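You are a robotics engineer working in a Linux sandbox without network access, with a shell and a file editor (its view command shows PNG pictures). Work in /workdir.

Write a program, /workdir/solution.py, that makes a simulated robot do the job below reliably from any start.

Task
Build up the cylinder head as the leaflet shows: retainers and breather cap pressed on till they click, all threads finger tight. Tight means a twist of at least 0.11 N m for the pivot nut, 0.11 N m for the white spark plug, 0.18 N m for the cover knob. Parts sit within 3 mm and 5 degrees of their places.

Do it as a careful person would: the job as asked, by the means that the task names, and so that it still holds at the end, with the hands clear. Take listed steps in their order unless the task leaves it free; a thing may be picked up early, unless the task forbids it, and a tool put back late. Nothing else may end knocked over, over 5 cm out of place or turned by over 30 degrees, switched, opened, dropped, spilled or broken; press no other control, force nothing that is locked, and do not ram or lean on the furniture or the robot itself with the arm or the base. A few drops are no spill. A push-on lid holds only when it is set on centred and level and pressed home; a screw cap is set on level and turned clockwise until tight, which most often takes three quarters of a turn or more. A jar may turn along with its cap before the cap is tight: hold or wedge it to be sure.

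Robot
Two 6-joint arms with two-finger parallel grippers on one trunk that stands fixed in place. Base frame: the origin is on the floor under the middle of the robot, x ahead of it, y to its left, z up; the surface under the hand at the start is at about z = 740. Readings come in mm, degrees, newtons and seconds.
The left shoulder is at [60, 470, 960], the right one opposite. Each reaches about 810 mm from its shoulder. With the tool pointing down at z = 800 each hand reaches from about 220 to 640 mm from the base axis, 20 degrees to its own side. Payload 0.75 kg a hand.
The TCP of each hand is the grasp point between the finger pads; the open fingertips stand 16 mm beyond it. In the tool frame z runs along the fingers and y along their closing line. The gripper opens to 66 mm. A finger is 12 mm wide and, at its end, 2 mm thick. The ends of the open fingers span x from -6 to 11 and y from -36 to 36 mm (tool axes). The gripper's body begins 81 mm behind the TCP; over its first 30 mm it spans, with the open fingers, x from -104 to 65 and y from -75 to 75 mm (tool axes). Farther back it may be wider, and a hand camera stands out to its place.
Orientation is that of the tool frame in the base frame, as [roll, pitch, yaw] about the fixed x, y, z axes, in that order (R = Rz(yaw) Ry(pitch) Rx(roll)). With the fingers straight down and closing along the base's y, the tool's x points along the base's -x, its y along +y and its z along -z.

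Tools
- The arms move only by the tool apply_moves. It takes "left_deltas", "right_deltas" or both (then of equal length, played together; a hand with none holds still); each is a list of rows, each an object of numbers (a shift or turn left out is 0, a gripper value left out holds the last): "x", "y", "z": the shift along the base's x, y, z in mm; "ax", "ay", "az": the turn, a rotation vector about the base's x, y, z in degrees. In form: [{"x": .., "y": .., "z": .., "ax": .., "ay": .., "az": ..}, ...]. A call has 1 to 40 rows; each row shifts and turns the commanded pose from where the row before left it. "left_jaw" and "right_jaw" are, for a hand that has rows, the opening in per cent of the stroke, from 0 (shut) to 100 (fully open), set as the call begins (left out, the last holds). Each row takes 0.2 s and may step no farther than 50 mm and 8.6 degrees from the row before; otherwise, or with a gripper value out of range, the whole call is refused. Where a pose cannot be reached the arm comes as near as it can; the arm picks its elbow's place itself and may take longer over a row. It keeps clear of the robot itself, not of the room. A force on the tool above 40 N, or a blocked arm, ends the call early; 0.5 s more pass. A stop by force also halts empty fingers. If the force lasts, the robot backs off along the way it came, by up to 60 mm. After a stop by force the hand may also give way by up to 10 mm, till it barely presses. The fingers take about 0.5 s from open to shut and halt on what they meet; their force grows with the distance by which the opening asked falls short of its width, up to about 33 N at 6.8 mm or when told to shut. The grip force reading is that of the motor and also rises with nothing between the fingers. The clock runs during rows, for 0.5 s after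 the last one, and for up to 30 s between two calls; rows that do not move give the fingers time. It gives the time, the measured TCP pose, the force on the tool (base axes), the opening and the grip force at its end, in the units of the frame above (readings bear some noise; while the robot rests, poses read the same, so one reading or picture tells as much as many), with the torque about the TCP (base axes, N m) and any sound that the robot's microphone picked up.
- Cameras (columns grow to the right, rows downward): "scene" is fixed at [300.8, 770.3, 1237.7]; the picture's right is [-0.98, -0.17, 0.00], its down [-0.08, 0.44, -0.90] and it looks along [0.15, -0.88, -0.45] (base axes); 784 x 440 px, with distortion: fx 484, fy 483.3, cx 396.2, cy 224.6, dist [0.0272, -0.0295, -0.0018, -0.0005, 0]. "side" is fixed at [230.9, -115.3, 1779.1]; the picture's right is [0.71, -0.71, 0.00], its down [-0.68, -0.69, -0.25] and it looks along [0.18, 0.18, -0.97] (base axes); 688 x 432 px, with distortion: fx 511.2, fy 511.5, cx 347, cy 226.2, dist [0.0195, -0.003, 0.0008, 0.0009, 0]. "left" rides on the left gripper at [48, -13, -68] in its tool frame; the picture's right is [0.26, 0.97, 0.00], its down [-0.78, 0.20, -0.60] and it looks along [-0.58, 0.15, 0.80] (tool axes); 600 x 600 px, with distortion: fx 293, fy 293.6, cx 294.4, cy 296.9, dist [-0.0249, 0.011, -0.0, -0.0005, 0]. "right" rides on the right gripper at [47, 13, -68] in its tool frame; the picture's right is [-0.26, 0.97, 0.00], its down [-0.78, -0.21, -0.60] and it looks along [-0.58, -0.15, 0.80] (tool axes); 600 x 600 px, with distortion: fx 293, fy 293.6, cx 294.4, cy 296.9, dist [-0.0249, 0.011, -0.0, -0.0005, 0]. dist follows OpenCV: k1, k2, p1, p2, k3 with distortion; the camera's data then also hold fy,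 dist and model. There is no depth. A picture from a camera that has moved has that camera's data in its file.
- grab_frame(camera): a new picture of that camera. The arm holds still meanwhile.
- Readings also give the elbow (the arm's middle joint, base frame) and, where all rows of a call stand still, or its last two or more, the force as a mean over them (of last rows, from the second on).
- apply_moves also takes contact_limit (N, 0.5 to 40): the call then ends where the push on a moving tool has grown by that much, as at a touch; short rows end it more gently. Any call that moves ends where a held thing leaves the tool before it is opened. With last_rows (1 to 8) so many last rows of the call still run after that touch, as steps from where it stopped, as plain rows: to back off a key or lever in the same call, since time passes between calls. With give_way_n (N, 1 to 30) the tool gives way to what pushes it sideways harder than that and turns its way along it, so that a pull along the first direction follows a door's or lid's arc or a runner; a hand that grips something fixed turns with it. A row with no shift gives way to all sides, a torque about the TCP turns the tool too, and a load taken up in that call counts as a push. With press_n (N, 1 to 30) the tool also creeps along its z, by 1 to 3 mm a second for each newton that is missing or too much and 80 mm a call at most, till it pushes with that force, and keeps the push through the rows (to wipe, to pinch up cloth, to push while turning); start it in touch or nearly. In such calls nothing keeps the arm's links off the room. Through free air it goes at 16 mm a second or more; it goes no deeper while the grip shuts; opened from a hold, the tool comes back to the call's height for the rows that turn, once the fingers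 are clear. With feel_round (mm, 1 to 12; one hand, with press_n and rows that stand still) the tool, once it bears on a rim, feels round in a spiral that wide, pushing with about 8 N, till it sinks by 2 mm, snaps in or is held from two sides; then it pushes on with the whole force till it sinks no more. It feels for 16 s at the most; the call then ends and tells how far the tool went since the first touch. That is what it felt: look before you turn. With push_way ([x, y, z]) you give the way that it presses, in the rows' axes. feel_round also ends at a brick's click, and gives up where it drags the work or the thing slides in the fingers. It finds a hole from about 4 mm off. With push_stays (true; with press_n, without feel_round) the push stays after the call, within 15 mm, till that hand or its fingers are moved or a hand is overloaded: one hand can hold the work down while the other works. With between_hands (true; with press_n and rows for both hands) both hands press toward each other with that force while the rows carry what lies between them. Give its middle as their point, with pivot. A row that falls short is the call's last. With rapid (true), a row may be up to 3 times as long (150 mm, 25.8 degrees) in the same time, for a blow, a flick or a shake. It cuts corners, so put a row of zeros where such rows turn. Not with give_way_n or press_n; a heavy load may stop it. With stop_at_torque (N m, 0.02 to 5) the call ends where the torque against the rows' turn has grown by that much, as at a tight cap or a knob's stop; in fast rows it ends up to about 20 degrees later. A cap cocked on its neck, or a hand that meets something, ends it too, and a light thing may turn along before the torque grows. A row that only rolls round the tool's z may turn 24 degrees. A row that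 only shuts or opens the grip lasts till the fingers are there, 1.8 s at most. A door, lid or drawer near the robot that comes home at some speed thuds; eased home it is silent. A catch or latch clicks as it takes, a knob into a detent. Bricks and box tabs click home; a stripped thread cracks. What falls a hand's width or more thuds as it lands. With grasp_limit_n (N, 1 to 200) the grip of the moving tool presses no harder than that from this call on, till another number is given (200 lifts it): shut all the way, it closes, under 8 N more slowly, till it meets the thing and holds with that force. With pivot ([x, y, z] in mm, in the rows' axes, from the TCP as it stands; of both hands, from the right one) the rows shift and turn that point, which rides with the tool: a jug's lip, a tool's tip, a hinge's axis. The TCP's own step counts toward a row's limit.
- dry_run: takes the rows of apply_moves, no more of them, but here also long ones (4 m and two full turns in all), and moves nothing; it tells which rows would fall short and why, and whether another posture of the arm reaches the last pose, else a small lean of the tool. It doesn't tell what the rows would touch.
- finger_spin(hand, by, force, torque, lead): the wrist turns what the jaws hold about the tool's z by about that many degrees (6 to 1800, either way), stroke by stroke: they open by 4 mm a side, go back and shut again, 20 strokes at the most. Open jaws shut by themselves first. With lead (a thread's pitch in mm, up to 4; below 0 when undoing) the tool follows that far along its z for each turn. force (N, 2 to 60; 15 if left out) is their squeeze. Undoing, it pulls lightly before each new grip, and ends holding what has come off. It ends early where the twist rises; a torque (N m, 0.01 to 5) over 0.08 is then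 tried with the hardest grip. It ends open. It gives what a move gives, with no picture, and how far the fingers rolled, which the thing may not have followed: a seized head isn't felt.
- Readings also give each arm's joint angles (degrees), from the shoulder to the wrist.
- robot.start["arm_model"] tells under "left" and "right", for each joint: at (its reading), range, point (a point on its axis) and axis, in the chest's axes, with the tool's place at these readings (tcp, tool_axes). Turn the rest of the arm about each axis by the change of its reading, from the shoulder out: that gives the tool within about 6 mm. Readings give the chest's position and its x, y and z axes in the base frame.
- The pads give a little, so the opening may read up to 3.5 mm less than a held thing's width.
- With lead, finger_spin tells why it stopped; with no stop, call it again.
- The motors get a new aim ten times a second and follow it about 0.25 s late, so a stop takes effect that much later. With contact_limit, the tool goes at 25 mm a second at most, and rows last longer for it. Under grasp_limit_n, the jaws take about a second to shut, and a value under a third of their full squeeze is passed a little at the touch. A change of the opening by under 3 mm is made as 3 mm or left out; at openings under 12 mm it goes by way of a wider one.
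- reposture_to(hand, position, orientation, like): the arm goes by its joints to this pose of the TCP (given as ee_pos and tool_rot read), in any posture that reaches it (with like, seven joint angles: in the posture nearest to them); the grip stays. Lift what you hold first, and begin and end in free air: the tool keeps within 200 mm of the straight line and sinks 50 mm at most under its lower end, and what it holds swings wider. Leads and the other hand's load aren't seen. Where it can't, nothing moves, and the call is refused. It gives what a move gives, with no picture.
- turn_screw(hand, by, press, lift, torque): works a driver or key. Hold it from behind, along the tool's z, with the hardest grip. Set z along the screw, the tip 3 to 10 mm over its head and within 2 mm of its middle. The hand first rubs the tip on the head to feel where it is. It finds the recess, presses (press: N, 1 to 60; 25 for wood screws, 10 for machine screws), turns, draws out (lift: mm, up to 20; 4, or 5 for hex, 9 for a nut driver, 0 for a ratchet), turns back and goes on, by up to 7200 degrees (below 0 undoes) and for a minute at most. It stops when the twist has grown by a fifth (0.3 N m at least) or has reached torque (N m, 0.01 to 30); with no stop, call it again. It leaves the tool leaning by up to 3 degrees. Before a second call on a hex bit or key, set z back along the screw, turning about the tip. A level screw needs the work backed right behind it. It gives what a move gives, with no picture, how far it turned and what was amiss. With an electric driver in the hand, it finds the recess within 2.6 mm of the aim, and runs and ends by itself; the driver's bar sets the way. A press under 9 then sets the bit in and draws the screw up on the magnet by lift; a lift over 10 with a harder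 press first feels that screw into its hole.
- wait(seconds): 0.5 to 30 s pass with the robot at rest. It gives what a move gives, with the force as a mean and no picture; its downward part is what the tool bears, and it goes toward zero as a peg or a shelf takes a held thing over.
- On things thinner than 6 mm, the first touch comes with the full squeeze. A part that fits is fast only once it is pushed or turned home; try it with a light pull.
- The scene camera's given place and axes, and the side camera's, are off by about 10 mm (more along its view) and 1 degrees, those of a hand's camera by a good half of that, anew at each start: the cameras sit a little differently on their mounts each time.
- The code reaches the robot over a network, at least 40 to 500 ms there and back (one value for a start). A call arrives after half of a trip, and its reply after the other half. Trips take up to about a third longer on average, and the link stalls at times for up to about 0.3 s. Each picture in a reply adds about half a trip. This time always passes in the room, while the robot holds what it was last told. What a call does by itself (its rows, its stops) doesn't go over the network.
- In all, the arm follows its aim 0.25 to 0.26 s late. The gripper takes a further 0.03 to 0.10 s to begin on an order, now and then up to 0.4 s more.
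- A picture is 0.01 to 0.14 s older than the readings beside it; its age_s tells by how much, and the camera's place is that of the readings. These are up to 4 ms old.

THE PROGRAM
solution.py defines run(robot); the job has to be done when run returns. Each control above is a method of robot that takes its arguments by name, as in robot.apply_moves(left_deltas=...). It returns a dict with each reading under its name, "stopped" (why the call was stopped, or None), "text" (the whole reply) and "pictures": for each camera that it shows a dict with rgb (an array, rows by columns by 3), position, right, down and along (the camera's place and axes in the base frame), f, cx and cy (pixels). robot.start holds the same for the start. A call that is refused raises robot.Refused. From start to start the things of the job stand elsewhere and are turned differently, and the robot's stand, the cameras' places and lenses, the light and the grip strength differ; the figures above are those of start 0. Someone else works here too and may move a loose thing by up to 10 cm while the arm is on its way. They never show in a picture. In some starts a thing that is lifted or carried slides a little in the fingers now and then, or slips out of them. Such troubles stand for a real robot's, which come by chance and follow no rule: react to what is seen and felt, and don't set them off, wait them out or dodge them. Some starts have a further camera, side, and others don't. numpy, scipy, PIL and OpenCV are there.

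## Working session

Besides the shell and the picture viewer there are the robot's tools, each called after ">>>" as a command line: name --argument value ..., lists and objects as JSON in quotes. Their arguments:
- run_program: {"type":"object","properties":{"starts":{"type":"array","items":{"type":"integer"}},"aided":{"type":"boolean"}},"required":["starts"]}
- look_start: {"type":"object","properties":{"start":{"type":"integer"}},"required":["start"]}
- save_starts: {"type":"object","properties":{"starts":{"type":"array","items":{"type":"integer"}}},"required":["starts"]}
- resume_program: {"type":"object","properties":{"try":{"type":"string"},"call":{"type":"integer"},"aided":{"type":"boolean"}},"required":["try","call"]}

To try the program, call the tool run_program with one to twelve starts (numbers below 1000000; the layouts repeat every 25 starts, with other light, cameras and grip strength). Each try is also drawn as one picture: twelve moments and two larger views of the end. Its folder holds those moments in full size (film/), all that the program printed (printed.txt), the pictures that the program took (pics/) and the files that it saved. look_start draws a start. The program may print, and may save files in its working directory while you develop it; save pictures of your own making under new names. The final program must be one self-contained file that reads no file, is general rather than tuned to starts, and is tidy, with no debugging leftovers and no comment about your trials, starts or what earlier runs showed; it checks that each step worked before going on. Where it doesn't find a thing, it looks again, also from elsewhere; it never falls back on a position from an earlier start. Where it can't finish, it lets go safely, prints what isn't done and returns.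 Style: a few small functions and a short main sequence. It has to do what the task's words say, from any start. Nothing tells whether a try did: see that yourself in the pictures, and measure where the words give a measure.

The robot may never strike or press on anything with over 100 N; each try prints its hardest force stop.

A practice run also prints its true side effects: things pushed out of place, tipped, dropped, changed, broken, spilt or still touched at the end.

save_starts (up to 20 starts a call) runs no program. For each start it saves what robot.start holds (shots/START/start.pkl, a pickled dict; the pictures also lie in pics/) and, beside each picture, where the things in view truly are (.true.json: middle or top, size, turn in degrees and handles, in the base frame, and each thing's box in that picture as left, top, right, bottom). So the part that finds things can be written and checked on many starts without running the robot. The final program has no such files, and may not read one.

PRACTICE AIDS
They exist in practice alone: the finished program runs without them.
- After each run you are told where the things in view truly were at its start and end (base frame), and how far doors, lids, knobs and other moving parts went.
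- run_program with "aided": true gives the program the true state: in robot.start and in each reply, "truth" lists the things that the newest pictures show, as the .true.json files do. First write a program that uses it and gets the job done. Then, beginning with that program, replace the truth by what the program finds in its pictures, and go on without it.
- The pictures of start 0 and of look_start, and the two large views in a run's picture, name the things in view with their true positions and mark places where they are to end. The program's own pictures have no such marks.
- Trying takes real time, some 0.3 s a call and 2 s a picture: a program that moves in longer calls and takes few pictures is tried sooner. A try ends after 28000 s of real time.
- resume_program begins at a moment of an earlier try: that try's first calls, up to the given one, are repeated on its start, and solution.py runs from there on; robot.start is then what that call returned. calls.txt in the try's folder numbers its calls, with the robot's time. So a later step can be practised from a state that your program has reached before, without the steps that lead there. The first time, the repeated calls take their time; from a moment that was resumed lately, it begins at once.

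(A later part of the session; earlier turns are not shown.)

```bash
cd /workdir; ls; wc -l src/*.py; cat dev/config.py
```

```text
dev
pics
runs
shots
solution.py
src
start0
tools
v
   290 src/arm.py
   432 src/find.py
   182 src/geom.py
   539 src/job.py
   115 src/kin.py
   148 src/parts.py
   310 src/plan.py
   152 src/sight.py
    94 src/world.py
  2262 total
LIMIT=85
```

```bash
cd /workdir; cat src/geom.py src/sight.py
```

```text
import copy
import itertools
from collections import Counter, namedtuple
from contextlib import suppress
from dataclasses import dataclass
from functools import cache, cached_property

import cv2
import numpy as np
from numpy.linalg import inv, norm
from scipy.optimize import LinearConstraint, least_squares, milp
from scipy.spatial import ConvexHull
from scipy.spatial.transform import Rotation

# ---------------------------------------------------------------- geometry

X, Y, Z = np.eye(3)


def unit(v):
    return np.asarray(v, float) / (norm(v, axis=-1, keepdims=True) + 1e-12)


def turn(degrees):
    """Rotation matrix of a rotation vector."""
    return cv2.Rodrigues(np.radians(np.asarray(degrees, float)))[0]


def turn_vector(rotation):
    return np.degrees(cv2.Rodrigues(np.ascontiguousarray(rotation[:3, :3]))[0].ravel())


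def angle(a, b):
    return np.degrees(np.arccos(np.clip(unit(a) @ unit(b), -1, 1)))


def bearing(v):
    return np.degrees(np.arctan2(v[1], v[0]))


def pose(place=(0, 0, 0), rotation=np.eye(3)):
    frame = np.eye(4)
    frame[:3, :3], frame[:3, 3] = rotation, place
    return frame


def nudge(x):
    return pose(x[:3], turn(x[3:6]))


def apply(frame, points):
    return np.asarray(points, float) @ frame[:3, :3].T + frame[:3, 3]


def apply_each(frames, points):
    return points @ frames[:, :3, :3].transpose(0, 2, 1) + frames[:, None, :3, 3]


def lifted(frame, height, way=Z):
    return pose(height * way) @ frame


def about(point, degrees):
    """The motion that turns round a point."""
    return pose(point, turn(degrees)) @ pose(-np.asarray(point, float))


def ring(radius, z, centre=(0, 0), sides=24):
    t = np.arange(sides) * 2 * np.pi / sides
    return np.c_[centre[0] + radius * np.cos(t), centre[1] + radius * np.sin(t), np.full(sides, z)]


def plate(size, radius, z, centre=(0, 0)):
    """Corners of a rectangle with rounded corners."""
    steps = np.linspace(0, 90, 5 if radius else 1)
    t = np.radians(np.concatenate([steps + 90 * k for k in range(4)]))
    corners = np.repeat([(1, 1), (-1, 1), (-1, -1), (1, -1)], len(steps), 0)
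    xy = centre + corners * (np.array(size) / 2 - radius) + radius * np.c_[np.cos(t), np.sin(t)]
    return np.c_[xy, np.full(len(t), z)]


def prism(outline, top):
    return np.vstack([outline, outline * (1, 1, 0) + top * Z])


def post(radius, bottom, top, centre=(0, 0), sides=24):
    return prism(ring(radius, bottom, centre, sides), top)


def faces(corners):
    """Bounding planes of the convex hull."""
    return np.unique(ConvexHull(corners).equations.round(5), axis=0)


def depth_outside(solids, points):
    """How far each point is, at the least, from the nearest solid; negative inside."""
    return np.min([(points @ s[:, :3].T + s[:, 3]).max(-1) for s in solids], 0)


def entry(solid, eye, rays):
    """After how many of its lengths each ray enters the solid."""
    rate = rays @ solid[:, :3].T
    t = -(solid[:, :3] @ eye + solid[:, 3]) / np.where(rate == 0, 1e-9, rate)
    enter, leave = np.where(rate < 0, t, 0).max(1), np.where(rate >= 0, t, np.inf).min(1)
    return np.where(enter < leave, enter, np.inf)


def behind(solid, eye, points):
    """Which points the solid hides from the eye."""
    return entry(solid, eye, points - eye) < 1.0002


def moved(solids, frame):
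    back = inv(frame)
    return [solid @ back for solid in solids]


def scatter(triangles, area):
    """About one point for each `area` of the triangles, with the number of its triangle."""
    total = np.cumsum(norm(np.cross(*(triangles[:, 1:] - triangles[:, :1]).transpose(1, 0, 2)), axis=1) / 2)
    for n, i in enumerate(np.searchsorted(total, np.arange(area / 2, total[-1], area))):
        a, b = sorted((n * 0.7549 % 1, n * 0.5698 % 1))
        yield i, (a, b - a, 1 - b) @ triangles[i]


class Shape:
    """Convex solids with rims and printed lines on them, sampled along their edges."""

    SMOOTH, SHARP, PRINTED = range(3)

    def __init__(self, solids, rims=(), prints=(), lines=(), step=2.0):
        self.bodies, self.solids = solids, [faces(corners) for corners in solids]
        self.corners = np.vstack([*solids, *lines])
        self.step, rows, skin = step, [], []
        for owner, corners in enumerate(solids):
            hull = ConvexHull(corners)
            skin += [np.r_[p, hull.equations[i, :3], owner] for i, p in scatter(corners[hull.simplices], 2 * step ** 2)]
            for i, k in itertools.product(range(len(hull.simplices)), range(3)):
                j = hull.neighbors[i, k]
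                n1, n2 = hull.equations[[i, j], :3]
                if i < j and n1 @ n2 < 0.9999:
                    ends = corners[np.delete(hull.simplices[i], k)]
                    rows += self._sample(*ends, n1, n2, n1 @ n2 < 0.8, owner)
        for kind, loops in ((self.SHARP, rims), (self.PRINTED, prints)):
            for loop in loops:
                up = unit(np.cross(loop[1] - loop[0], loop[2] - loop[1]))
                for a, b in zip(loop, np.roll(loop, -1, 0)):
                    rows += self._sample(a + 0.1 * up, b + 0.1 * up, up, up, kind, -1)
        for a, b in lines:
            rows += self._sample(a, b, Z, -Z, self.SHARP, -1)
        self.rows, self.skin = (self._bare(np.array(found)) for found in (rows, skin))

    def _sample(self, a, b, n1, n2, kind, owner):
        count = max(1, round(norm(b - a) / self.step))
        return [np.r_[a + (b - a) * (k + 0.5) / count, unit(b - a), n1, n2, kind, norm(b - a) / count, owner] for k in range(count)]

    def _bare(self, rows):
        """Leave out what lies within or against another of the solids."""
        for owner, solid in enumerate(self.solids):
            rows = rows[(rows[:, -1] == owner) | (depth_outside([solid], rows[:, :3]) > 0.01)] if len(rows) else rows
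        return rows

    def _unhidden(self, rows, eye):
        for owner, solid in enumerate(self.solids):
            rows = rows[(rows[:, -1] == owner) | ~behind(solid, eye, rows[:, :3])]
        return rows

    def edges(self, eye):
        """Points, directions and kinds of the edges that show from the eye."""
        rows = self.rows
        f1, f2 = (((eye - rows[:, :3]) * rows[:, k:k + 3]).sum(1) > 0 for k in (6, 9))
        rows = self._unhidden(rows[(f1 != f2) | (f1 & (rows[:, 12] != self.SMOOTH))], eye)
        return rows[:, :3], rows[:, 3:6], rows[:, 12] == self.PRINTED

    def surface(self, eye):
        """Points of the surface that shows from the eye, the area that each shows, and its solid."""
        rows = self._unhidden(self.skin[((eye - self.skin[:, :3]) * self.skin[:, 3:6]).sum(1) > 0], eye)
        return rows[:, :3], 2 * self.step ** 2 * (unit(eye - rows[:, :3]) * rows[:, 3:6]).sum(1), rows[:, 6].astype(int)


HOOK = [lambda *a: None]  # dev
note = lambda *a: HOOK[0](*a)  # dev
from geom import *

# ---------------------------------------------------------------- pictures

BINS = 8


class Picture:
    """A camera frame. `blind` holds the solids that block its view, in its own frame, and `hands` those of the robot."""

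    def __init__(self, data):
        self.rgb = np.ascontiguousarray(data["rgb"])
        self.focal = np.array([data["f"], data.get("fy", data["f"])])
        self.centre = np.array([data["cx"], data["cy"]])
        self.dist = np.array(data.get("dist", np.zeros(5)), float)
        u, _, v = np.linalg.svd(np.c_[data["right"], data["down"], data["along"]])
        self.pose = pose(data["position"], u @ v)
        self.blind, self.hands = [], []

    def pixels(self, points):
        """Pixels of points given in the camera's frame."""
        xy = np.clip(points[..., :2] / np.maximum(points[..., 2:], 1), -1.8, 1.8)
        x, y = xy[..., :1], xy[..., 1:]
        k1, k2, p1, p2, k3 = self.dist
        r = x * x + y * y
        skew = np.concatenate([2 * p1 * x * y + p2 * (r + 2 * x * x), p1 * (r + 2 * y * y) + 2 * p2 * x * y], -1)
        return (xy * (1 + r * (k1 + r * (k2 + r * k3))) + skew) * self.focal + self.centre

    def shows(self, points):
        uv = self.pixels(points)
        seen = (points[:, 2] > 15) & (uv > 4).all(1) & (uv < np.array(self.rgb.shape[1::-1]) - 5).all(1)
        for solid in self.blind:
            seen[seen] = ~behind(solid, np.zeros(3), points[seen])
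        return seen

    def outline(self, shape, frame):
        """The visible edges of a shape that stands at `frame` before the camera."""
        points, ways, printed = shape.edges(inv(frame)[:3, 3])
        seen = self.shows(apply(frame, points))
        points, ways = points[seen], ways[seen]
        uv = self.pixels(apply(frame, points))
        along = unit(self.pixels(apply(frame, points + 0.1 * ways)) - uv)
        return points, uv, along, printed[seen]

    def repainted(self, rgb):
        other = copy.copy(self)
        other.__dict__ = {name: value for name, value in vars(self).items() if name not in ("tone", "chamfer")}
        other.rgb = rgb
        return other

    @cached_property
    def tone(self):
        return 16 * np.sqrt(cv2.GaussianBlur(self.rgb.astype(np.float32), (0, 0), 0.8) + 4)

    @cached_property
    def chamfer(self):
        """For each direction, the distance from every pixel to the nearest edge that runs that way."""
        smooth = cv2.GaussianBlur(self.tone, (0, 0), 0.7)
        dx, dy = (cv2.Sobel(smooth, cv2.CV_16S, *d) for d in ((1, 0), (0, 1)))
        size = np.hypot(dx, dy)
        low = max(14.0, 3 * float(np.median(size.max(2))))
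        edge = cv2.Canny(dx, dy, low, 1.5 * low, L2gradient=True) > 0
        slope = np.take_along_axis(np.arctan2(dx, -dy), size.argmax(2)[..., None], 2)[..., 0] * BINS / np.pi
        off = [np.abs((slope - k + BINS / 2) % BINS - BINS / 2) for k in range(BINS)]
        return np.array([cv2.distanceTransform(np.uint8(~edge | (o > 0.9)), cv2.DIST_L2, 3).clip(0, 999) for o in off], np.float16)

    def misfit(self, uv, along):
        """Distance from each pixel to an edge of the given direction."""
        way = np.rint(np.arctan2(along[:, 1], along[:, 0]) * BINS / np.pi).astype(int) % BINS
        u, v = (np.clip(np.rint(uv[..., k]).astype(int), 0, self.rgb.shape[1 - k] - 1) for k in (0, 1))
        return np.float32(self.chamfer[way, v, u])

    def crossings(self, uv, along, printed, window):
        """Offsets and strengths of the four clearest edges on a line across each point."""
        s = np.arange(-window - 3, window + 3.1, 0.5)
        line = uv[:, None] + s[:, None] * (along @ [[0, -1], [1, 0]])[:, None]
        tone = sum(sample(self.tone, line + k * along[:, None]) for k in (-1, 0, 1)) / 3
        step = norm(tone[:, 8:-4] - tone[:, 4:-8], axis=2) / 3.4
        white = cv2.GaussianBlur(tone[..., 0] + tone[..., 2], (7, 1), 1.2)
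        left, mid, right = white[:, :-12], white[:, 6:-6], white[:, 12:]
        ridge = np.where(mid - np.maximum(left, right) > 4, (2 * mid - left - right) / 8, 0)
        r = np.where(printed[:, None], ridge, step)
        peaks = np.where((r[:, 1:-1] > r[:, :-2]) & (r[:, 1:-1] >= r[:, 2:]) & (r[:, 1:-1] > 2), r[:, 1:-1], 0)
        i = np.argsort(-peaks, 1)[:, :4]
        a, b, c = (np.take_along_axis(r, i + k, 1) for k in range(3))
        shift = np.clip((a - c) / (2 * np.minimum(a - 2 * b + c, -1e-6)), -0.5, 0.5)
        return s[i + 7] + shift / 2, np.minimum(np.take_along_axis(peaks, i, 1) / 12, 1)

    def support(self, shape, frame):
        """For each point of the shape's outline, how well it lies on an edge."""
        _, uv, along, printed = self.outline(shape, frame)
        offset, strength = self.crossings(uv, along, printed, 2) if len(uv) else np.zeros((2, 0, 1))
        return (np.sqrt(strength) * np.exp(-offset ** 2 / 2)).max(1)


def sample(image, uv):
    return cv2.remap(image, np.float32(uv), None, cv2.INTER_LINEAR, borderMode=cv2.BORDER_REPLICATE)


def linearise(views, place, x):
    """For each view the visible edge points, and how they move in the picture with x."""
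    frames = [place(x + 1e-3 * e) for e in np.eye(len(x))]
    for k, ((picture, shape), frame) in enumerate(zip(views, place(x))):
        points, uv, along, printed = picture.outline(shape, frame)
        if len(points):
            rate = np.stack([picture.pixels(apply(f[k], points)) - uv for f in frames], -1) / 1e-3
            yield picture, uv, along, printed, rate


def search(views, place, x, scales, seed=0):
    """Annealed random search for the x that lays the shapes' edges on the pictures' edges."""
    rng, cloud = np.random.default_rng(seed), None
    found = list(linearise(views, place, x))
    for scale in scales:
        if cloud is None:
            cloud = rng.normal(size=(6000, len(x)))
        else:
            cloud = cloud[rng.integers(len(cloud), size=(3, 2000))]
            cloud = cloud[0] + (cloud[1] - cloud[2]) * rng.uniform(0, 0.7, (2000, 1)) ** 2
        cost = (cloud ** 2).sum(1) / 400
        for picture, uv, along, _, rate in found:
            few = slice(None, None, 1 + len(uv) // 250)
            guess = uv[few] + np.einsum("pij,nj->npi", rate[few], cloud - x)
            cost += np.minimum(picture.misfit(guess, along[few]) / scale, 1).mean(1) / len(found)
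        cloud = cloud[np.argsort(cost)[:120]]
    return cloud[0]


def fit(views, place, x, windows):
    """Fit x, which is standard normal beforehand, so that each (picture, shape) agrees at place(x).

    Returns x, its information matrix and the share of the edges that were found.
    """
    information, share = np.eye(len(x)), 0
    for window in windows:
        sigma, rows = max(0.7, 0.3 * window), []
        for picture, uv, along, printed, rate in linearise(views, place, x):
            across = np.einsum("pi,pij->pj", along @ [[0, -1], [1, 0]], rate)
            rows.append((across, *picture.crossings(uv, along, printed, window)))
        if not rows:
            break
        rate, offset, strength = (np.vstack(column) for column in zip(*rows))
        step = np.zeros(len(x))
        for _ in range(8):
            error = offset - (rate @ step)[:, None]
            weight = strength * np.exp(-0.5 * (error / sigma) ** 2)
            weight /= weight.sum(1, keepdims=True) + 0.1
            gain = rate.T / (2 * sigma) ** 2
            information = gain * weight.sum(1) @ rate + np.eye(len(x))
            step += np.linalg.solve(information, gain @ (weight * error).sum(1) - x - step)
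        x, share = x + step, (weight.sum(1) > 0.4).mean()
    return x, information, share
```

```bash
cd /workdir; cat src/job.py
```

```text
from plan import *

# ---------------------------------------------------------------- the job

SURVEY = [(x, side * y, 0) for side in (1, -1) for x, y in ((-100, 90), (-100, 290), (110, 290), (125, 110))] + [(135, 0, 0)]
PECKS = np.vstack([np.zeros((3, 3)), ring(1.1, 0, sides=4)])
FINGER_EDGE = np.array([8.4, 0, 15])
GRIP_PLAY = np.array([1, 0.3, 1, 0.8, 2.5, 1.5])      # mm and degrees; y is along the closing line, z is up
GRIP_SLIP = np.array([2, 0.6, 5, 4, 12, 7])
ROCKER_PLAY = (0.4, 0.4, 0.4, 0.7, 0.7, 3)
TIGHT = 0.2     # N m
PATIENCE = 14   # setbacks with one part


class Team:
    """Both arms, of which one works while the other watches or is parked, and what they know of the scene."""

    def __init__(self, robot):
        self.arms = [Arm(robot, side) for side in ("left", "right")]
        self.robot, self.active, self.scene = robot, self.arms[0], None
        self.chance = np.random.default_rng(0)

    def set_out(self):
        pictures = self.robot.start["pictures"]
        for attempt in range(3):
            work = find_board([Picture(data) for data in pictures.values()])
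            if work is not None:
                deck = prism(plate((500, 1500), 0, -250, (-110, 0)), -120) + self.active.shoulder * (1, 0, 1)
                self.scene = Scene(apply(inv(work), deck))
                for arm, mate in (self.arms, self.arms[::-1]):
                    arm.set_out(work, self.scene, mate)
                for arm in self.arms:
                    arm.look(fit_fingers=True)
                return
            for arm in self.arms:
                arm.call("apply_moves", **{arm.side + "_deltas": [{"y": 30 * np.sign(arm.shoulder[1]), "z": 20}] * 2})
            pictures = {name: self.robot.grab_frame(camera=name)["pictures"][name] for name in pictures}
        raise Setback("the board is not to be seen")

    def use(self, arm):
        if not arm.mate.parked:
            arm.mate.park()
        arm.wake()
        self.active = arm
        return arm

    def vary(self, amount):
        """Give the arms other preferences, so that a new attempt goes another way."""
        for arm in self.arms:
            arm.whim = amount * self.chance.normal(size=6) / 60

    def view(self, points, distance=270, sides=[None]):
        """Pictures of each point from each side."""
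        found = [vantage(self.arms, self.scene, np.array(point, float), distance, side) for point in points for side in sides]
        pictures = []
        for arm, tool in sorted(found, key=lambda station: station[0] is not self.active):
            with suppress(Setback):
                if arm:
                    self.use(arm).travel(arm.joints(tool), jaw=STROKE)
                    pictures.append(arm.look(fit_fingers=True))
        return [picture for picture in pictures if picture.share >= 0.5]

    def circle(self, point, distance):
        """Three slanting views of a point."""
        return self.view([point], distance, ring(0.8, 1, sides=3) @ turn(self.chance.uniform(0, 120) * Z))


def survey(team):
    pictures = team.view(SURVEY)
    team.scene.place_leaflet(pictures)
    team.scene.locate([part for part in team.scene.parts if not part.perched and not part.sure], pictures)
    note("survey", team)  # dev


def search(team, part):
    """Look at its seat or holder if it was lost there, round where it was last seen, and then everywhere."""
    middle = part.last_seen
    for perch in [part.seat(), part.holder] * (middle is not None):
        if perch is not None and norm((middle - perch[:3, 3])[:2]) < 25 and (pictures := team.circle(apply(perch, part.kind.middle), 170)):
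            with suppress(Setback):
                inspect(team.scene, part, perch, pictures)
    if middle is not None and part.pose is None:
        part.last_seen = middle
        team.scene.relocate(part, team.circle(np.r_[middle[:2], floor_height(middle)], 190), 150)
        part.sure = part.pose is not None and norm((part.middle() - middle)[:2]) < 60
        note("search", team, part)  # dev
    if part.pose is None:
        part.last_seen = None
        survey(team)
    if part.pose is None:
        raise Setback("the " + part.kind.name + " is not to be seen")


def close_in(team, part):
    """Bring a hand over the part, see it from close by, and settle how to take it."""
    scene = team.scene
    for _ in range(4):
        plan = choose(team.arms, scene, part)
        note("plan", part, plan)  # dev
        arm, tool = plan.arm, plan.start @ plan.grasp.tool
        hover = lifted(tool, HOVER, away(tool))
        wide = cramp(scene.relief(), hover[None], STROKE)[0] < 2.5
        team.use(arm).travel(arm.joints(hover), jaw=STROKE if wide else plan.grasp.gap)
        if not scene.confirm(part, arm.look(part)):
            raise Setback("the " + part.kind.name + " does not lie as was thought")
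        note("confirm", part)  # dev
        start = part.kind.nearest(part.pose, plan.start)
        now = start @ plan.grasp.tool
        way = inv(tool) @ now
        if norm(way[:3, 3]) < 12 and norm(turn_vector(way)) < 15 and cheapest(arm, scene.relief(), now[None], plan.grasp.gap)[0] < plan.cost + 8:
            return plan._replace(start=start)
    raise Setback("it is unclear how the " + part.kind.name + " lies")


def gauge(arm, afresh=False):
    """Look at how the held part sits in the fingers; gives the share of its edges that were found."""
    pictures, up, across = arm.looks(arm.held), away(arm.tool), arm.tool[:3, 1]
    axes, afresh = pose(apply(arm.tool, PAD), np.c_[np.cross(across, up), across, up]), afresh or len(pictures) > 1
    frame, share, slid = track(arm.held.kind, arm.tool @ arm.grasp, pictures, GRIP_PLAY * (1 if afresh else 0.4), GRIP_SLIP, arm.share, axes)
    arm.hold = inv(arm.tool) @ frame
    if afresh or slid:
        arm.grasp, arm.share = arm.hold, share
    note("gauge", arm, share, slid, len(pictures))  # dev
    return share


def take(part, plan):
    arm, grasp, part.pose = plan.arm, plan.grasp, plan.start
    tool, height = part.pose @ grasp.tool, 18
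    arm.move(arm.line(lifted(tool, height, away(tool))), jaw=grasp.gap)
    for _ in range(5):
        part.pose, share = refit(part.kind, part.pose, [arm.look(part)], (1.5, 1.5, 0.1, 1, 1, 3))
        tool = part.pose @ grasp.tool
        miss = apply(lifted(tool, height, away(tool)) - arm.tool, PAD)
        note("near", part, share, miss)  # dev
        if share < 0.3:
            raise Setback("the " + part.kind.name + " is not under the hand")
        if not height and norm(miss[:2]) < 1.6 and abs(miss[2]) < 1.3:
            break
        height *= norm(miss[:2]) > (grasp.gap - grasp.width) / 4
        arm.move([arm.steer(lifted(tool, height, away(tool)))])
    arm.grip(0)
    if abs(arm.gap + 1 - grasp.width) > 3.5:
        part.sure = False
        raise Setback("the fingers did not close on the " + part.kind.name)
    arm.grasp = arm.hold = pose((inv(arm.tool) @ tool)[:3, 3] * (1, 0, 1)) @ inv(grasp.hold)
    arm.held, arm.share, arm.ends, arm.tries, arm.clicks = part, 0.75, plan.ends, 0, 0
    clearance, part.perched, part.sure = max(40, part.kind.clear * part.perched), False, False
    arm.rise(clearance)
    if gauge(arm, afresh=True) < 0.35:
        raise Setback("the " + part.kind.name + " does not show in the fingers")


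def best_end(arm, ends):
    """Where to let the part go, as it now sits in the fingers."""
    _, k = giving(arm, arm.scene.relief(arm.held), ends, inv(arm.hold), arm.gap)
    if k is None:
        raise Setback("the " + arm.held.kind.name + " can't be put there as it is held")
    return ends.poses[k]


def align(arm, target, within):
    """Steer the held part to a pose, or to a little over it, under the cameras' eyes; but not down against what stops it."""
    for n, patience in enumerate(np.linspace(1, 1.5, 6)):
        above = (arm.load - target)[2, 3]
        aim = lifted(target, above * (-2 < above < (4.5 if n < 2 else 99)))
        shift, spin = (aim - arm.load)[:3, 3], turn_vector(aim @ inv(arm.load))
        if max(norm(shift) / within, norm(spin / (1.6, 1.6, 2.0))) < patience:
            return
        arm.reach(aim @ inv(arm.hold), arm.hold[:3, 3], 3)
        gauge(arm)


def lower(arm, rest, height, force=0, inside=False):
    """Go down till the held part is that high over its rest, steering its tip, or the fingers once that is inside; gives the height reached."""
    kind = arm.held.kind
    shift = np.r_[(rest - arm.load)[:2, 3], kind.lowest(rest) + height - kind.lowest(arm.load)]
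    tool, spot = (lifted(rest, height) @ inv(arm.hold), PAD) if inside else (pose(shift) @ arm.tool, arm.hold[:3, 3])
    arm.reach(tool, spot, 2, pace=0.3, push=arm.lean_on(-force * Z, spot), learn=0)
    gauge(arm)
    note("lower", height, force, kind.lowest(arm.load) - kind.lowest(rest))  # dev
    return kind.lowest(arm.load) - kind.lowest(rest)


def let_go(arm, opening):
    arm.relax()
    arm.held.pose = arm.load
    arm.grip(max(arm.gap + opening, 13))
    arm.held = None
    arm.rise(45)


def set_aside(arm, ends):
    part, end = arm.held, best_end(arm, ends)
    arm.travel(arm.joints(lifted(end, 45) @ inv(arm.hold)))
    gauge(arm)
    align(arm, lifted(end, 8), 4)
    lower(arm, end, -1)
    let_go(arm, 14)
    part.pose = settled(part.kind, part.pose)
    note("aside", part)  # dev


def bites(arm):
    """Give the held nut a short turn under a light push; tells whether it then stands a pull."""
    arm.relax()
    push, path = arm.lean_on(-4 * Z, PAD), arm.through([about(arm.load[:3, 3], -degrees * Z) @ arm.tool for degrees in (15, 30, 45)])
    arm.move(path + push, learn=0)
    arm.relax()
    before = arm.tool
    arm.move([arm.q], pace=0.5, push=arm.lean_on(7 * Z, PAD), learn=0)
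    note("bites", arm, apply(arm.tool - before, PAD))  # dev
    return apply(arm.tool - before, PAD)[2] < 2.5


def enters(arm, rest, enough):
    """Lower the held part in stages, pushing a little where it sticks; tells whether it has entered and come that near to its rest."""
    kind, force, before = arm.held.kind, 0, np.inf
    mouth = max(kind.ledge - kind.loose - 1.5, 1.2)
    height = lower(arm, rest, max(mouth - 3, -1.5))
    if kind is NUT:
        return norm((arm.load - rest)[:2, 3]) < 2 and bites(arm)
    while height > 1.2 and arm.clicks < 1:
        force += 2.5 * (height > min(before - 1.5, mouth))
        if force > 8 or (height > mouth and norm((arm.load - rest)[:2, 3]) > 1.2):
            break
        before, height = height, lower(arm, rest, height - 1 if height > mouth else max(height - 18, 0), force, height <= mouth)
    return arm.clicks > 0 or (height < min(mouth, enough) and norm((arm.load - rest)[:2, 3]) < 3)


def watch(arm, rest):
    """Have the idle arm watch the other's load go in, where it can."""
    arm.mate.held.pose = arm.mate.load
    tool = outlook(arm, rest)
    note("watch", arm, tool, rest)  # dev
    if tool is not None:
        arm.wake()
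        arm.travel(arm.joints(tool), jaw=STROKE)


def insert(arm):
    """Bring the held part into its place; where it catches, lift it and try again, at last a little to one side."""
    kind, ends = arm.held.kind, arm.ends
    rest, entry = best_end(arm, ends), kind.ledge - kind.loose + 3.5
    arm.travel(arm.joints(lifted(rest, ends.lift) @ inv(arm.hold)))
    watch(arm.mate, rest)
    arm.share = 1
    gauge(arm)
    if kind.clear > kind.ledge + 5:
        align(arm, lifted(rest, kind.clear - kind.loose), 1.8)
    for n, peck in enumerate(PECKS):
        align(arm, pose(peck) @ lifted(rest, entry), 0.7)
        if enters(arm, pose(peck) @ rest, 15 if kind.click or kind is ROD or n > 1 else 3.5):
            return
        note("caught", arm, arm.load[:3, 3])  # dev
        arm.rise(max(entry + 2 - (arm.load - rest)[2, 3], 1))
        gauge(arm, afresh=True)
    raise Setback("the " + kind.name + " does not go in")


def inspect(scene, part, expected, pictures):
    """Check that a part that was let go sits where it should."""
    kind = part.kind
    frame, share, _ = track(kind, expected, pictures, (0.5, 0.5, 2, 1.5, 1.5, 2), (4, 4, 8, 8, 8, 10), 1)
    way = frame - kind.nearest(part.seat(), frame)
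    heights, yaw = apply(way, kind.hull)[:, 2], norm(way[:2, 0]) * (kind.turns < 3)
    part.pose, part.perched = frame, True
    seen = any(scene.shows(part, picture, frame, share) for picture in pictures)
    part.placed = seen and norm(way[:2, 3]) < 2.6 and np.abs(heights).max() < (kind.ledge - 1.5 if kind.click else 3.2) and yaw < 0.07
    note("inspect", part, share)  # dev
    if not seen:
        part.lose()
    if not part.placed:
        raise Setback("the " + kind.name + " does not sit right")
    if kind.turns > 2:
        part.pose = pose(part.seat()[:3, 3] + way[2, 3] * Z * bool(kind.click), turn(bearing(frame[:, 0]) * Z))
    part.done = not kind.thread and not kind.click
    if kind is COVER:
        scene.take_in(part)


def leave(arm):
    """Let the held part go in its place, and check on it."""
    part, yaw = arm.held, bearing(arm.load[:, 0])
    let_go(arm, 6)
    inspect(arm.scene, part, pose(part.seat()[:3, 3], turn(yaw * Z)), arm.looks(part))
    part.done |= bool(part.kind.click) and arm.clicks > 0


def regain(arm):
    """After a setback, see what has become of the held part; tells whether it is still to be carried."""
    part = arm.held
    arm.grip(0)
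    part.pose = arm.load
    way = (part.pose - part.seat())[:3, 3]
    if arm.gap < 2.5:
        arm.held = None
        part.lose()
    elif norm(way) < 3:
        leave(arm)
    else:
        if norm(way[:2]) < 15:
            arm.rise(max(part.kind.clear + 5 - way[2], 1))
        arm.share = 1
        gauge(arm, afresh=True)
    return arm.held is not None


def deliver(team, part):
    """Bring the held part to where it is meant to go; if that fails time and again, set it down on the board."""
    arm = team.active
    arm.tries += 1
    if arm.tries > 1 and not regain(arm):
        return
    team.use(arm)
    if arm.tries > 2 + (part.kind is ROD):
        set_aside(arm, plain_ends(arm, team.scene) if arm.tries > 4 else aside_ends([arm], team.scene, part))
    elif arm.ends.final:
        insert(arm)
        leave(arm)
    else:
        set_aside(arm, arm.ends)


def guide(arm, tool, point, within):
    """Steer a point of the empty hand to its place under the camera's eye."""
    for patience in np.linspace(1, 1.5, 5):
        arm.look()
        miss = apply(tool - arm.tool, point)
        if max(norm(miss[:2]) / within, abs(miss[2]) / 2) < patience:
            return
        arm.move([arm.steer(tool, point, 1.5)])


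def straddle(team, arm, tool, gap, within=1.6):
    """Bring the open fingers down to a pose."""
    team.use(arm).travel(arm.joints(lifted(tool, 40)), jaw=gap)
    guide(arm, lifted(tool, 16), PAD, 2)
    guide(arm, tool, PAD, within)


def press(team, part):
    """Push on the middle of the part with the fingers' edge, harder and harder till it clicks."""
    height, gap = part.kind.click
    tools = np.vstack([leaning(spun(lifted(part.pose, height)), lean, FINGER_EDGE) for lean in range(9, 50, 8)])
    arm, tool = approach(team.arms, team.scene.relief(part), tools, gap)
    if arm is None:
        raise Setback("no hand can press the " + part.kind.name)
    team.use(arm).travel(arm.joints(lifted(tool, 40)), jaw=gap)
    guide(arm, lifted(tool, 4), FINGER_EDGE, 0.8)
    arm.move([arm.steer(tool, FINGER_EDGE)], push=arm.lean_on(-2 * Z, FINGER_EDGE), learn=0)
    touch, clicks = arm.q, arm.clicks
    for force in (12, 17, 22, 27, 33):
        arm.move([touch], pace=0.3, push=arm.lean_on(-force * Z, FINGER_EDGE), learn=0)
        note("press", arm, force)  # dev
        part.done = arm.clicks > clicks
        if part.done:
            part.pose = pose(part.goal[:3, 3], part.pose[:3, :3])
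            break
    arm.relax()
    arm.rise(40)
    if not part.done:
        raise Setback("the " + part.kind.name + " does not click")


def twist(arm, tools, gap, pace):
    """One stroke with the fingers shut and back with them open; tells in which of its steps it was stopped, if in any."""
    path, stop = arm.through(tools), None
    try:
        arm.move(path[1:], pace, pause=3, rest=0, jaw=0, learn=0, stop_at_torque=TIGHT)
    except Setback as setback:
        if "torque" not in str(setback) and "held thing" not in str(setback):
            raise
        stop = np.abs(path - arm.q).sum(1).argmin()
    note("twist", arm, stop)  # dev
    arm.move(path[stop::-1], 2.5, pause=3, jaw=gap, learn=0.2)
    return stop


def straighten(team, rocker):
    """Square a rocker arm up by shutting the fingers on one of its ends."""
    tools = np.array([leaning(rocker.goal @ grip.frame, lean) for grip in ROCKER.grips[4:] for lean in range(-45, 46, 9)])
    arm, tool = approach(team.arms, team.scene.relief(rocker), tools, 23)
    if arm:
        straddle(team, arm, tool, 23, 0.5)
        arm.grip(0)
        arm.grip(23)
        arm.rise(40)
        rocker.pose, share = refit(ROCKER, rocker.goal, [arm.look(rocker)], ROCKER_PLAY)
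        note("straight", rocker, bearing(rocker.pose[:, 0]), share)  # dev


def run_down(arm, part, tools, gap, rocker):
    """Turn the part stroke by stroke till the torque stops two strokes running; but break off if the rocker under it has crept round."""
    step, stop = part.kind.thread[0] * (len(tools) - 1) / 24, None
    for _ in range(int(((part.pose - part.goal)[2, 3] + 3) / step) + 3):
        snug = stop is not None
        stop = twist(arm, lifted(part.pose, -min(step, (part.pose - part.goal)[2, 3])) @ tools, gap, 1 if snug else 2.5)
        part.pose = lifted(part.pose, -min(step * (1 if stop is None else stop / len(tools)), (part.pose - part.goal)[2, 3]))
        if snug and stop is not None and stop < 6:
            break
        arm.cal.loosen(0.3)
        picture = arm.look(rocker)
        if rocker:
            rocker.pose, share = refit(ROCKER, rocker.pose, [picture], ROCKER_PLAY)
            note("rocker", rocker, bearing(rocker.pose[:, 0]), share)  # dev
            if stop is None and 0.2 < (part.pose - part.goal)[2, 3] < 2.2 and share > 0.55 and abs(bearing(rocker.pose[:, 0]) - 0.5) > 2.8:
                return False
    with suppress(Setback):
        arm.move(arm.through(part.pose @ tools[1:4]), pause=3, jaw=0, learn=0)    # a stop springs back a little
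    note("snug", arm, part)  # dev
    return True


def tighten(team, part):
    """Turn the part down its thread till it is tight, and see that it has come down."""
    kind, scene = part.kind, team.scene
    (arm, tools), gap = stroke(team.arms, scene, part), 1.16 * kind.thread[2] + 7
    rocker = scene.parts[scene.parts.index(part) - 2] if kind is NUT else None
    note("stroke", arm, part, tools)  # dev
    straddle(team, arm, part.pose @ tools[0], gap)
    tight = run_down(arm, part, tools, gap, rocker)
    arm.grip(gap)
    arm.rise(40)
    if not tight:
        return straighten(team, rocker)
    frame, share = refit(kind, part.pose, [arm.look(part)], (0.3, 0.3, 2.5, 0.5, 0.5, 20))
    part.done = (frame - part.goal)[2, 3] < 2.5
    note("tight", arm, part, frame, share)  # dev
    if not part.done:
        part.pose, part.placed = frame, (frame - part.goal)[2, 3] < 0.8 * kind.loose
        raise Setback("the " + kind.name + " does not run down its thread")


def draw_board(team, arm, shift):
    """Take hold of the head and slide the board over the table."""
    _, tool, width, tight = handle(arm, team.scene, shift)
    straddle(team, arm, tool, width + 14)
    arm.grip(0)
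    start, base, push = arm.tool, arm.cal.base(), np.zeros(6)
    count = int(norm(shift) / 25) + 1
    with suppress(Setback):
        for q in arm.through([pose(shift * min(k / count, 1)) @ start for k in range(1, count + 5)]):
            arm.move([q], pace=0.25, push=push, learn=0)
            push = (push + 0.6 * (q - arm.q)).clip(-2.5, 2.5)
            note("draw", arm, apply(arm.tool - start, PAD))  # dev
            if arm.gap < 3 or (apply(arm.tool - start, PAD) - shift) @ unit(shift) > -4:
                break
    arm.relax()
    arm.cal.follow(pose(apply(arm.tool - start, PAD) * (1, 1, 0) * (arm.gap > 3)))
    arm.cal.loosen(6)
    arm.grip(width + 14)
    arm.rise(45)
    arm.look()
    motion = base @ inv(arm.cal.base())
    note("drawn", motion[:3, 3], bearing(motion[:, 0]))  # dev
    team.scene.follow(motion)
    arm.mate.cal.follow(motion)
    if tight:
        tight.done = False
    if motion[:3, 3] @ unit(shift) < 5:
        raise Setback("the board does not come along")
    survey(team)


def make_room(team, parts):
    """Move the board where one of these parts is out of easy reach, or back where it has strayed; tells whether it did."""
    scene = team.scene
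    costs = {part: hardship(team.arms, scene, part) for part in parts if part.pose is not None and not part.perched}
    if max(costs.values(), default=0) < AWKWARD and norm(scene.home[:2, 3]) < ASTRAY:
        return False
    for part, cost in costs.items():
        part.awkward |= cost > AWKWARD / 2
    arm, shift = best_draw(team.arms, scene, [part for part in scene.parts if part.awkward and part.pose is not None and not part.perched])
    note("room", [round(cost) for cost in costs.values()], arm and arm.side, shift)  # dev
    if arm:
        draw_board(team, arm, shift)
    return arm is not None


def recover(arm):
    """Stop pressing, and let go of anything that the hand isn't carrying."""
    with suppress(Setback):
        arm.relax()
        if not arm.held and arm.reply[arm.side + "_gripper_force"] > 5:
            arm.grip(arm.gap + 8)
        arm.anchor()
    arm.cal.loosen(3)


def advance(team, part):
    """Take the next step with a part, from whatever state it is in."""
    if team.active.held:
        deliver(team, part)
    elif part.pose is None:
        search(team, part)
    elif make_room(team, [part]):
        return
    elif not part.placed:
        take(part, close_in(team, part))
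    elif part.kind.click:
        press(team, part)
    else:
        tighten(team, part)


def build(team):
    """Work through the parts in their order. One that is in its place but won't go home is left so; one that isn't ends the work."""
    steps, setbacks = Counter(), Counter()
    while True:
        part = next((part for part in team.scene.parts if not part.done and not (part.placed and setbacks[part] > PATIENCE)), None)
        spent = setbacks[part] - PATIENCE - 5 * bool(team.active.held)
        if part is None or spent > 0 or steps[part] > 4 * PATIENCE:
            return
        note("step", team, part)  # dev
        steps[part] += 1
        try:
            advance(team, part)
        except Setback as setback:
            print(f"{part.kind.name}: {setback}")
            note("setback", team, part, setback)  # dev
            setbacks[part] += 1
            recover(team.active)
        team.vary(setbacks[part] > 1 and not part.done)


def run(robot):
    team = Team(robot)
    try:
        team.set_out()
        survey(team)
        with suppress(Setback):
            make_room(team, team.scene.parts)
        build(team)
        team.active.park()
    except Setback as setback:
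        print(setback)
    left = [part.kind.name for part in (team.scene.parts if team.scene else parts_list()) if not part.done]
    print("Not done: " + ", ".join(left) if left else "The head is built up.")
```

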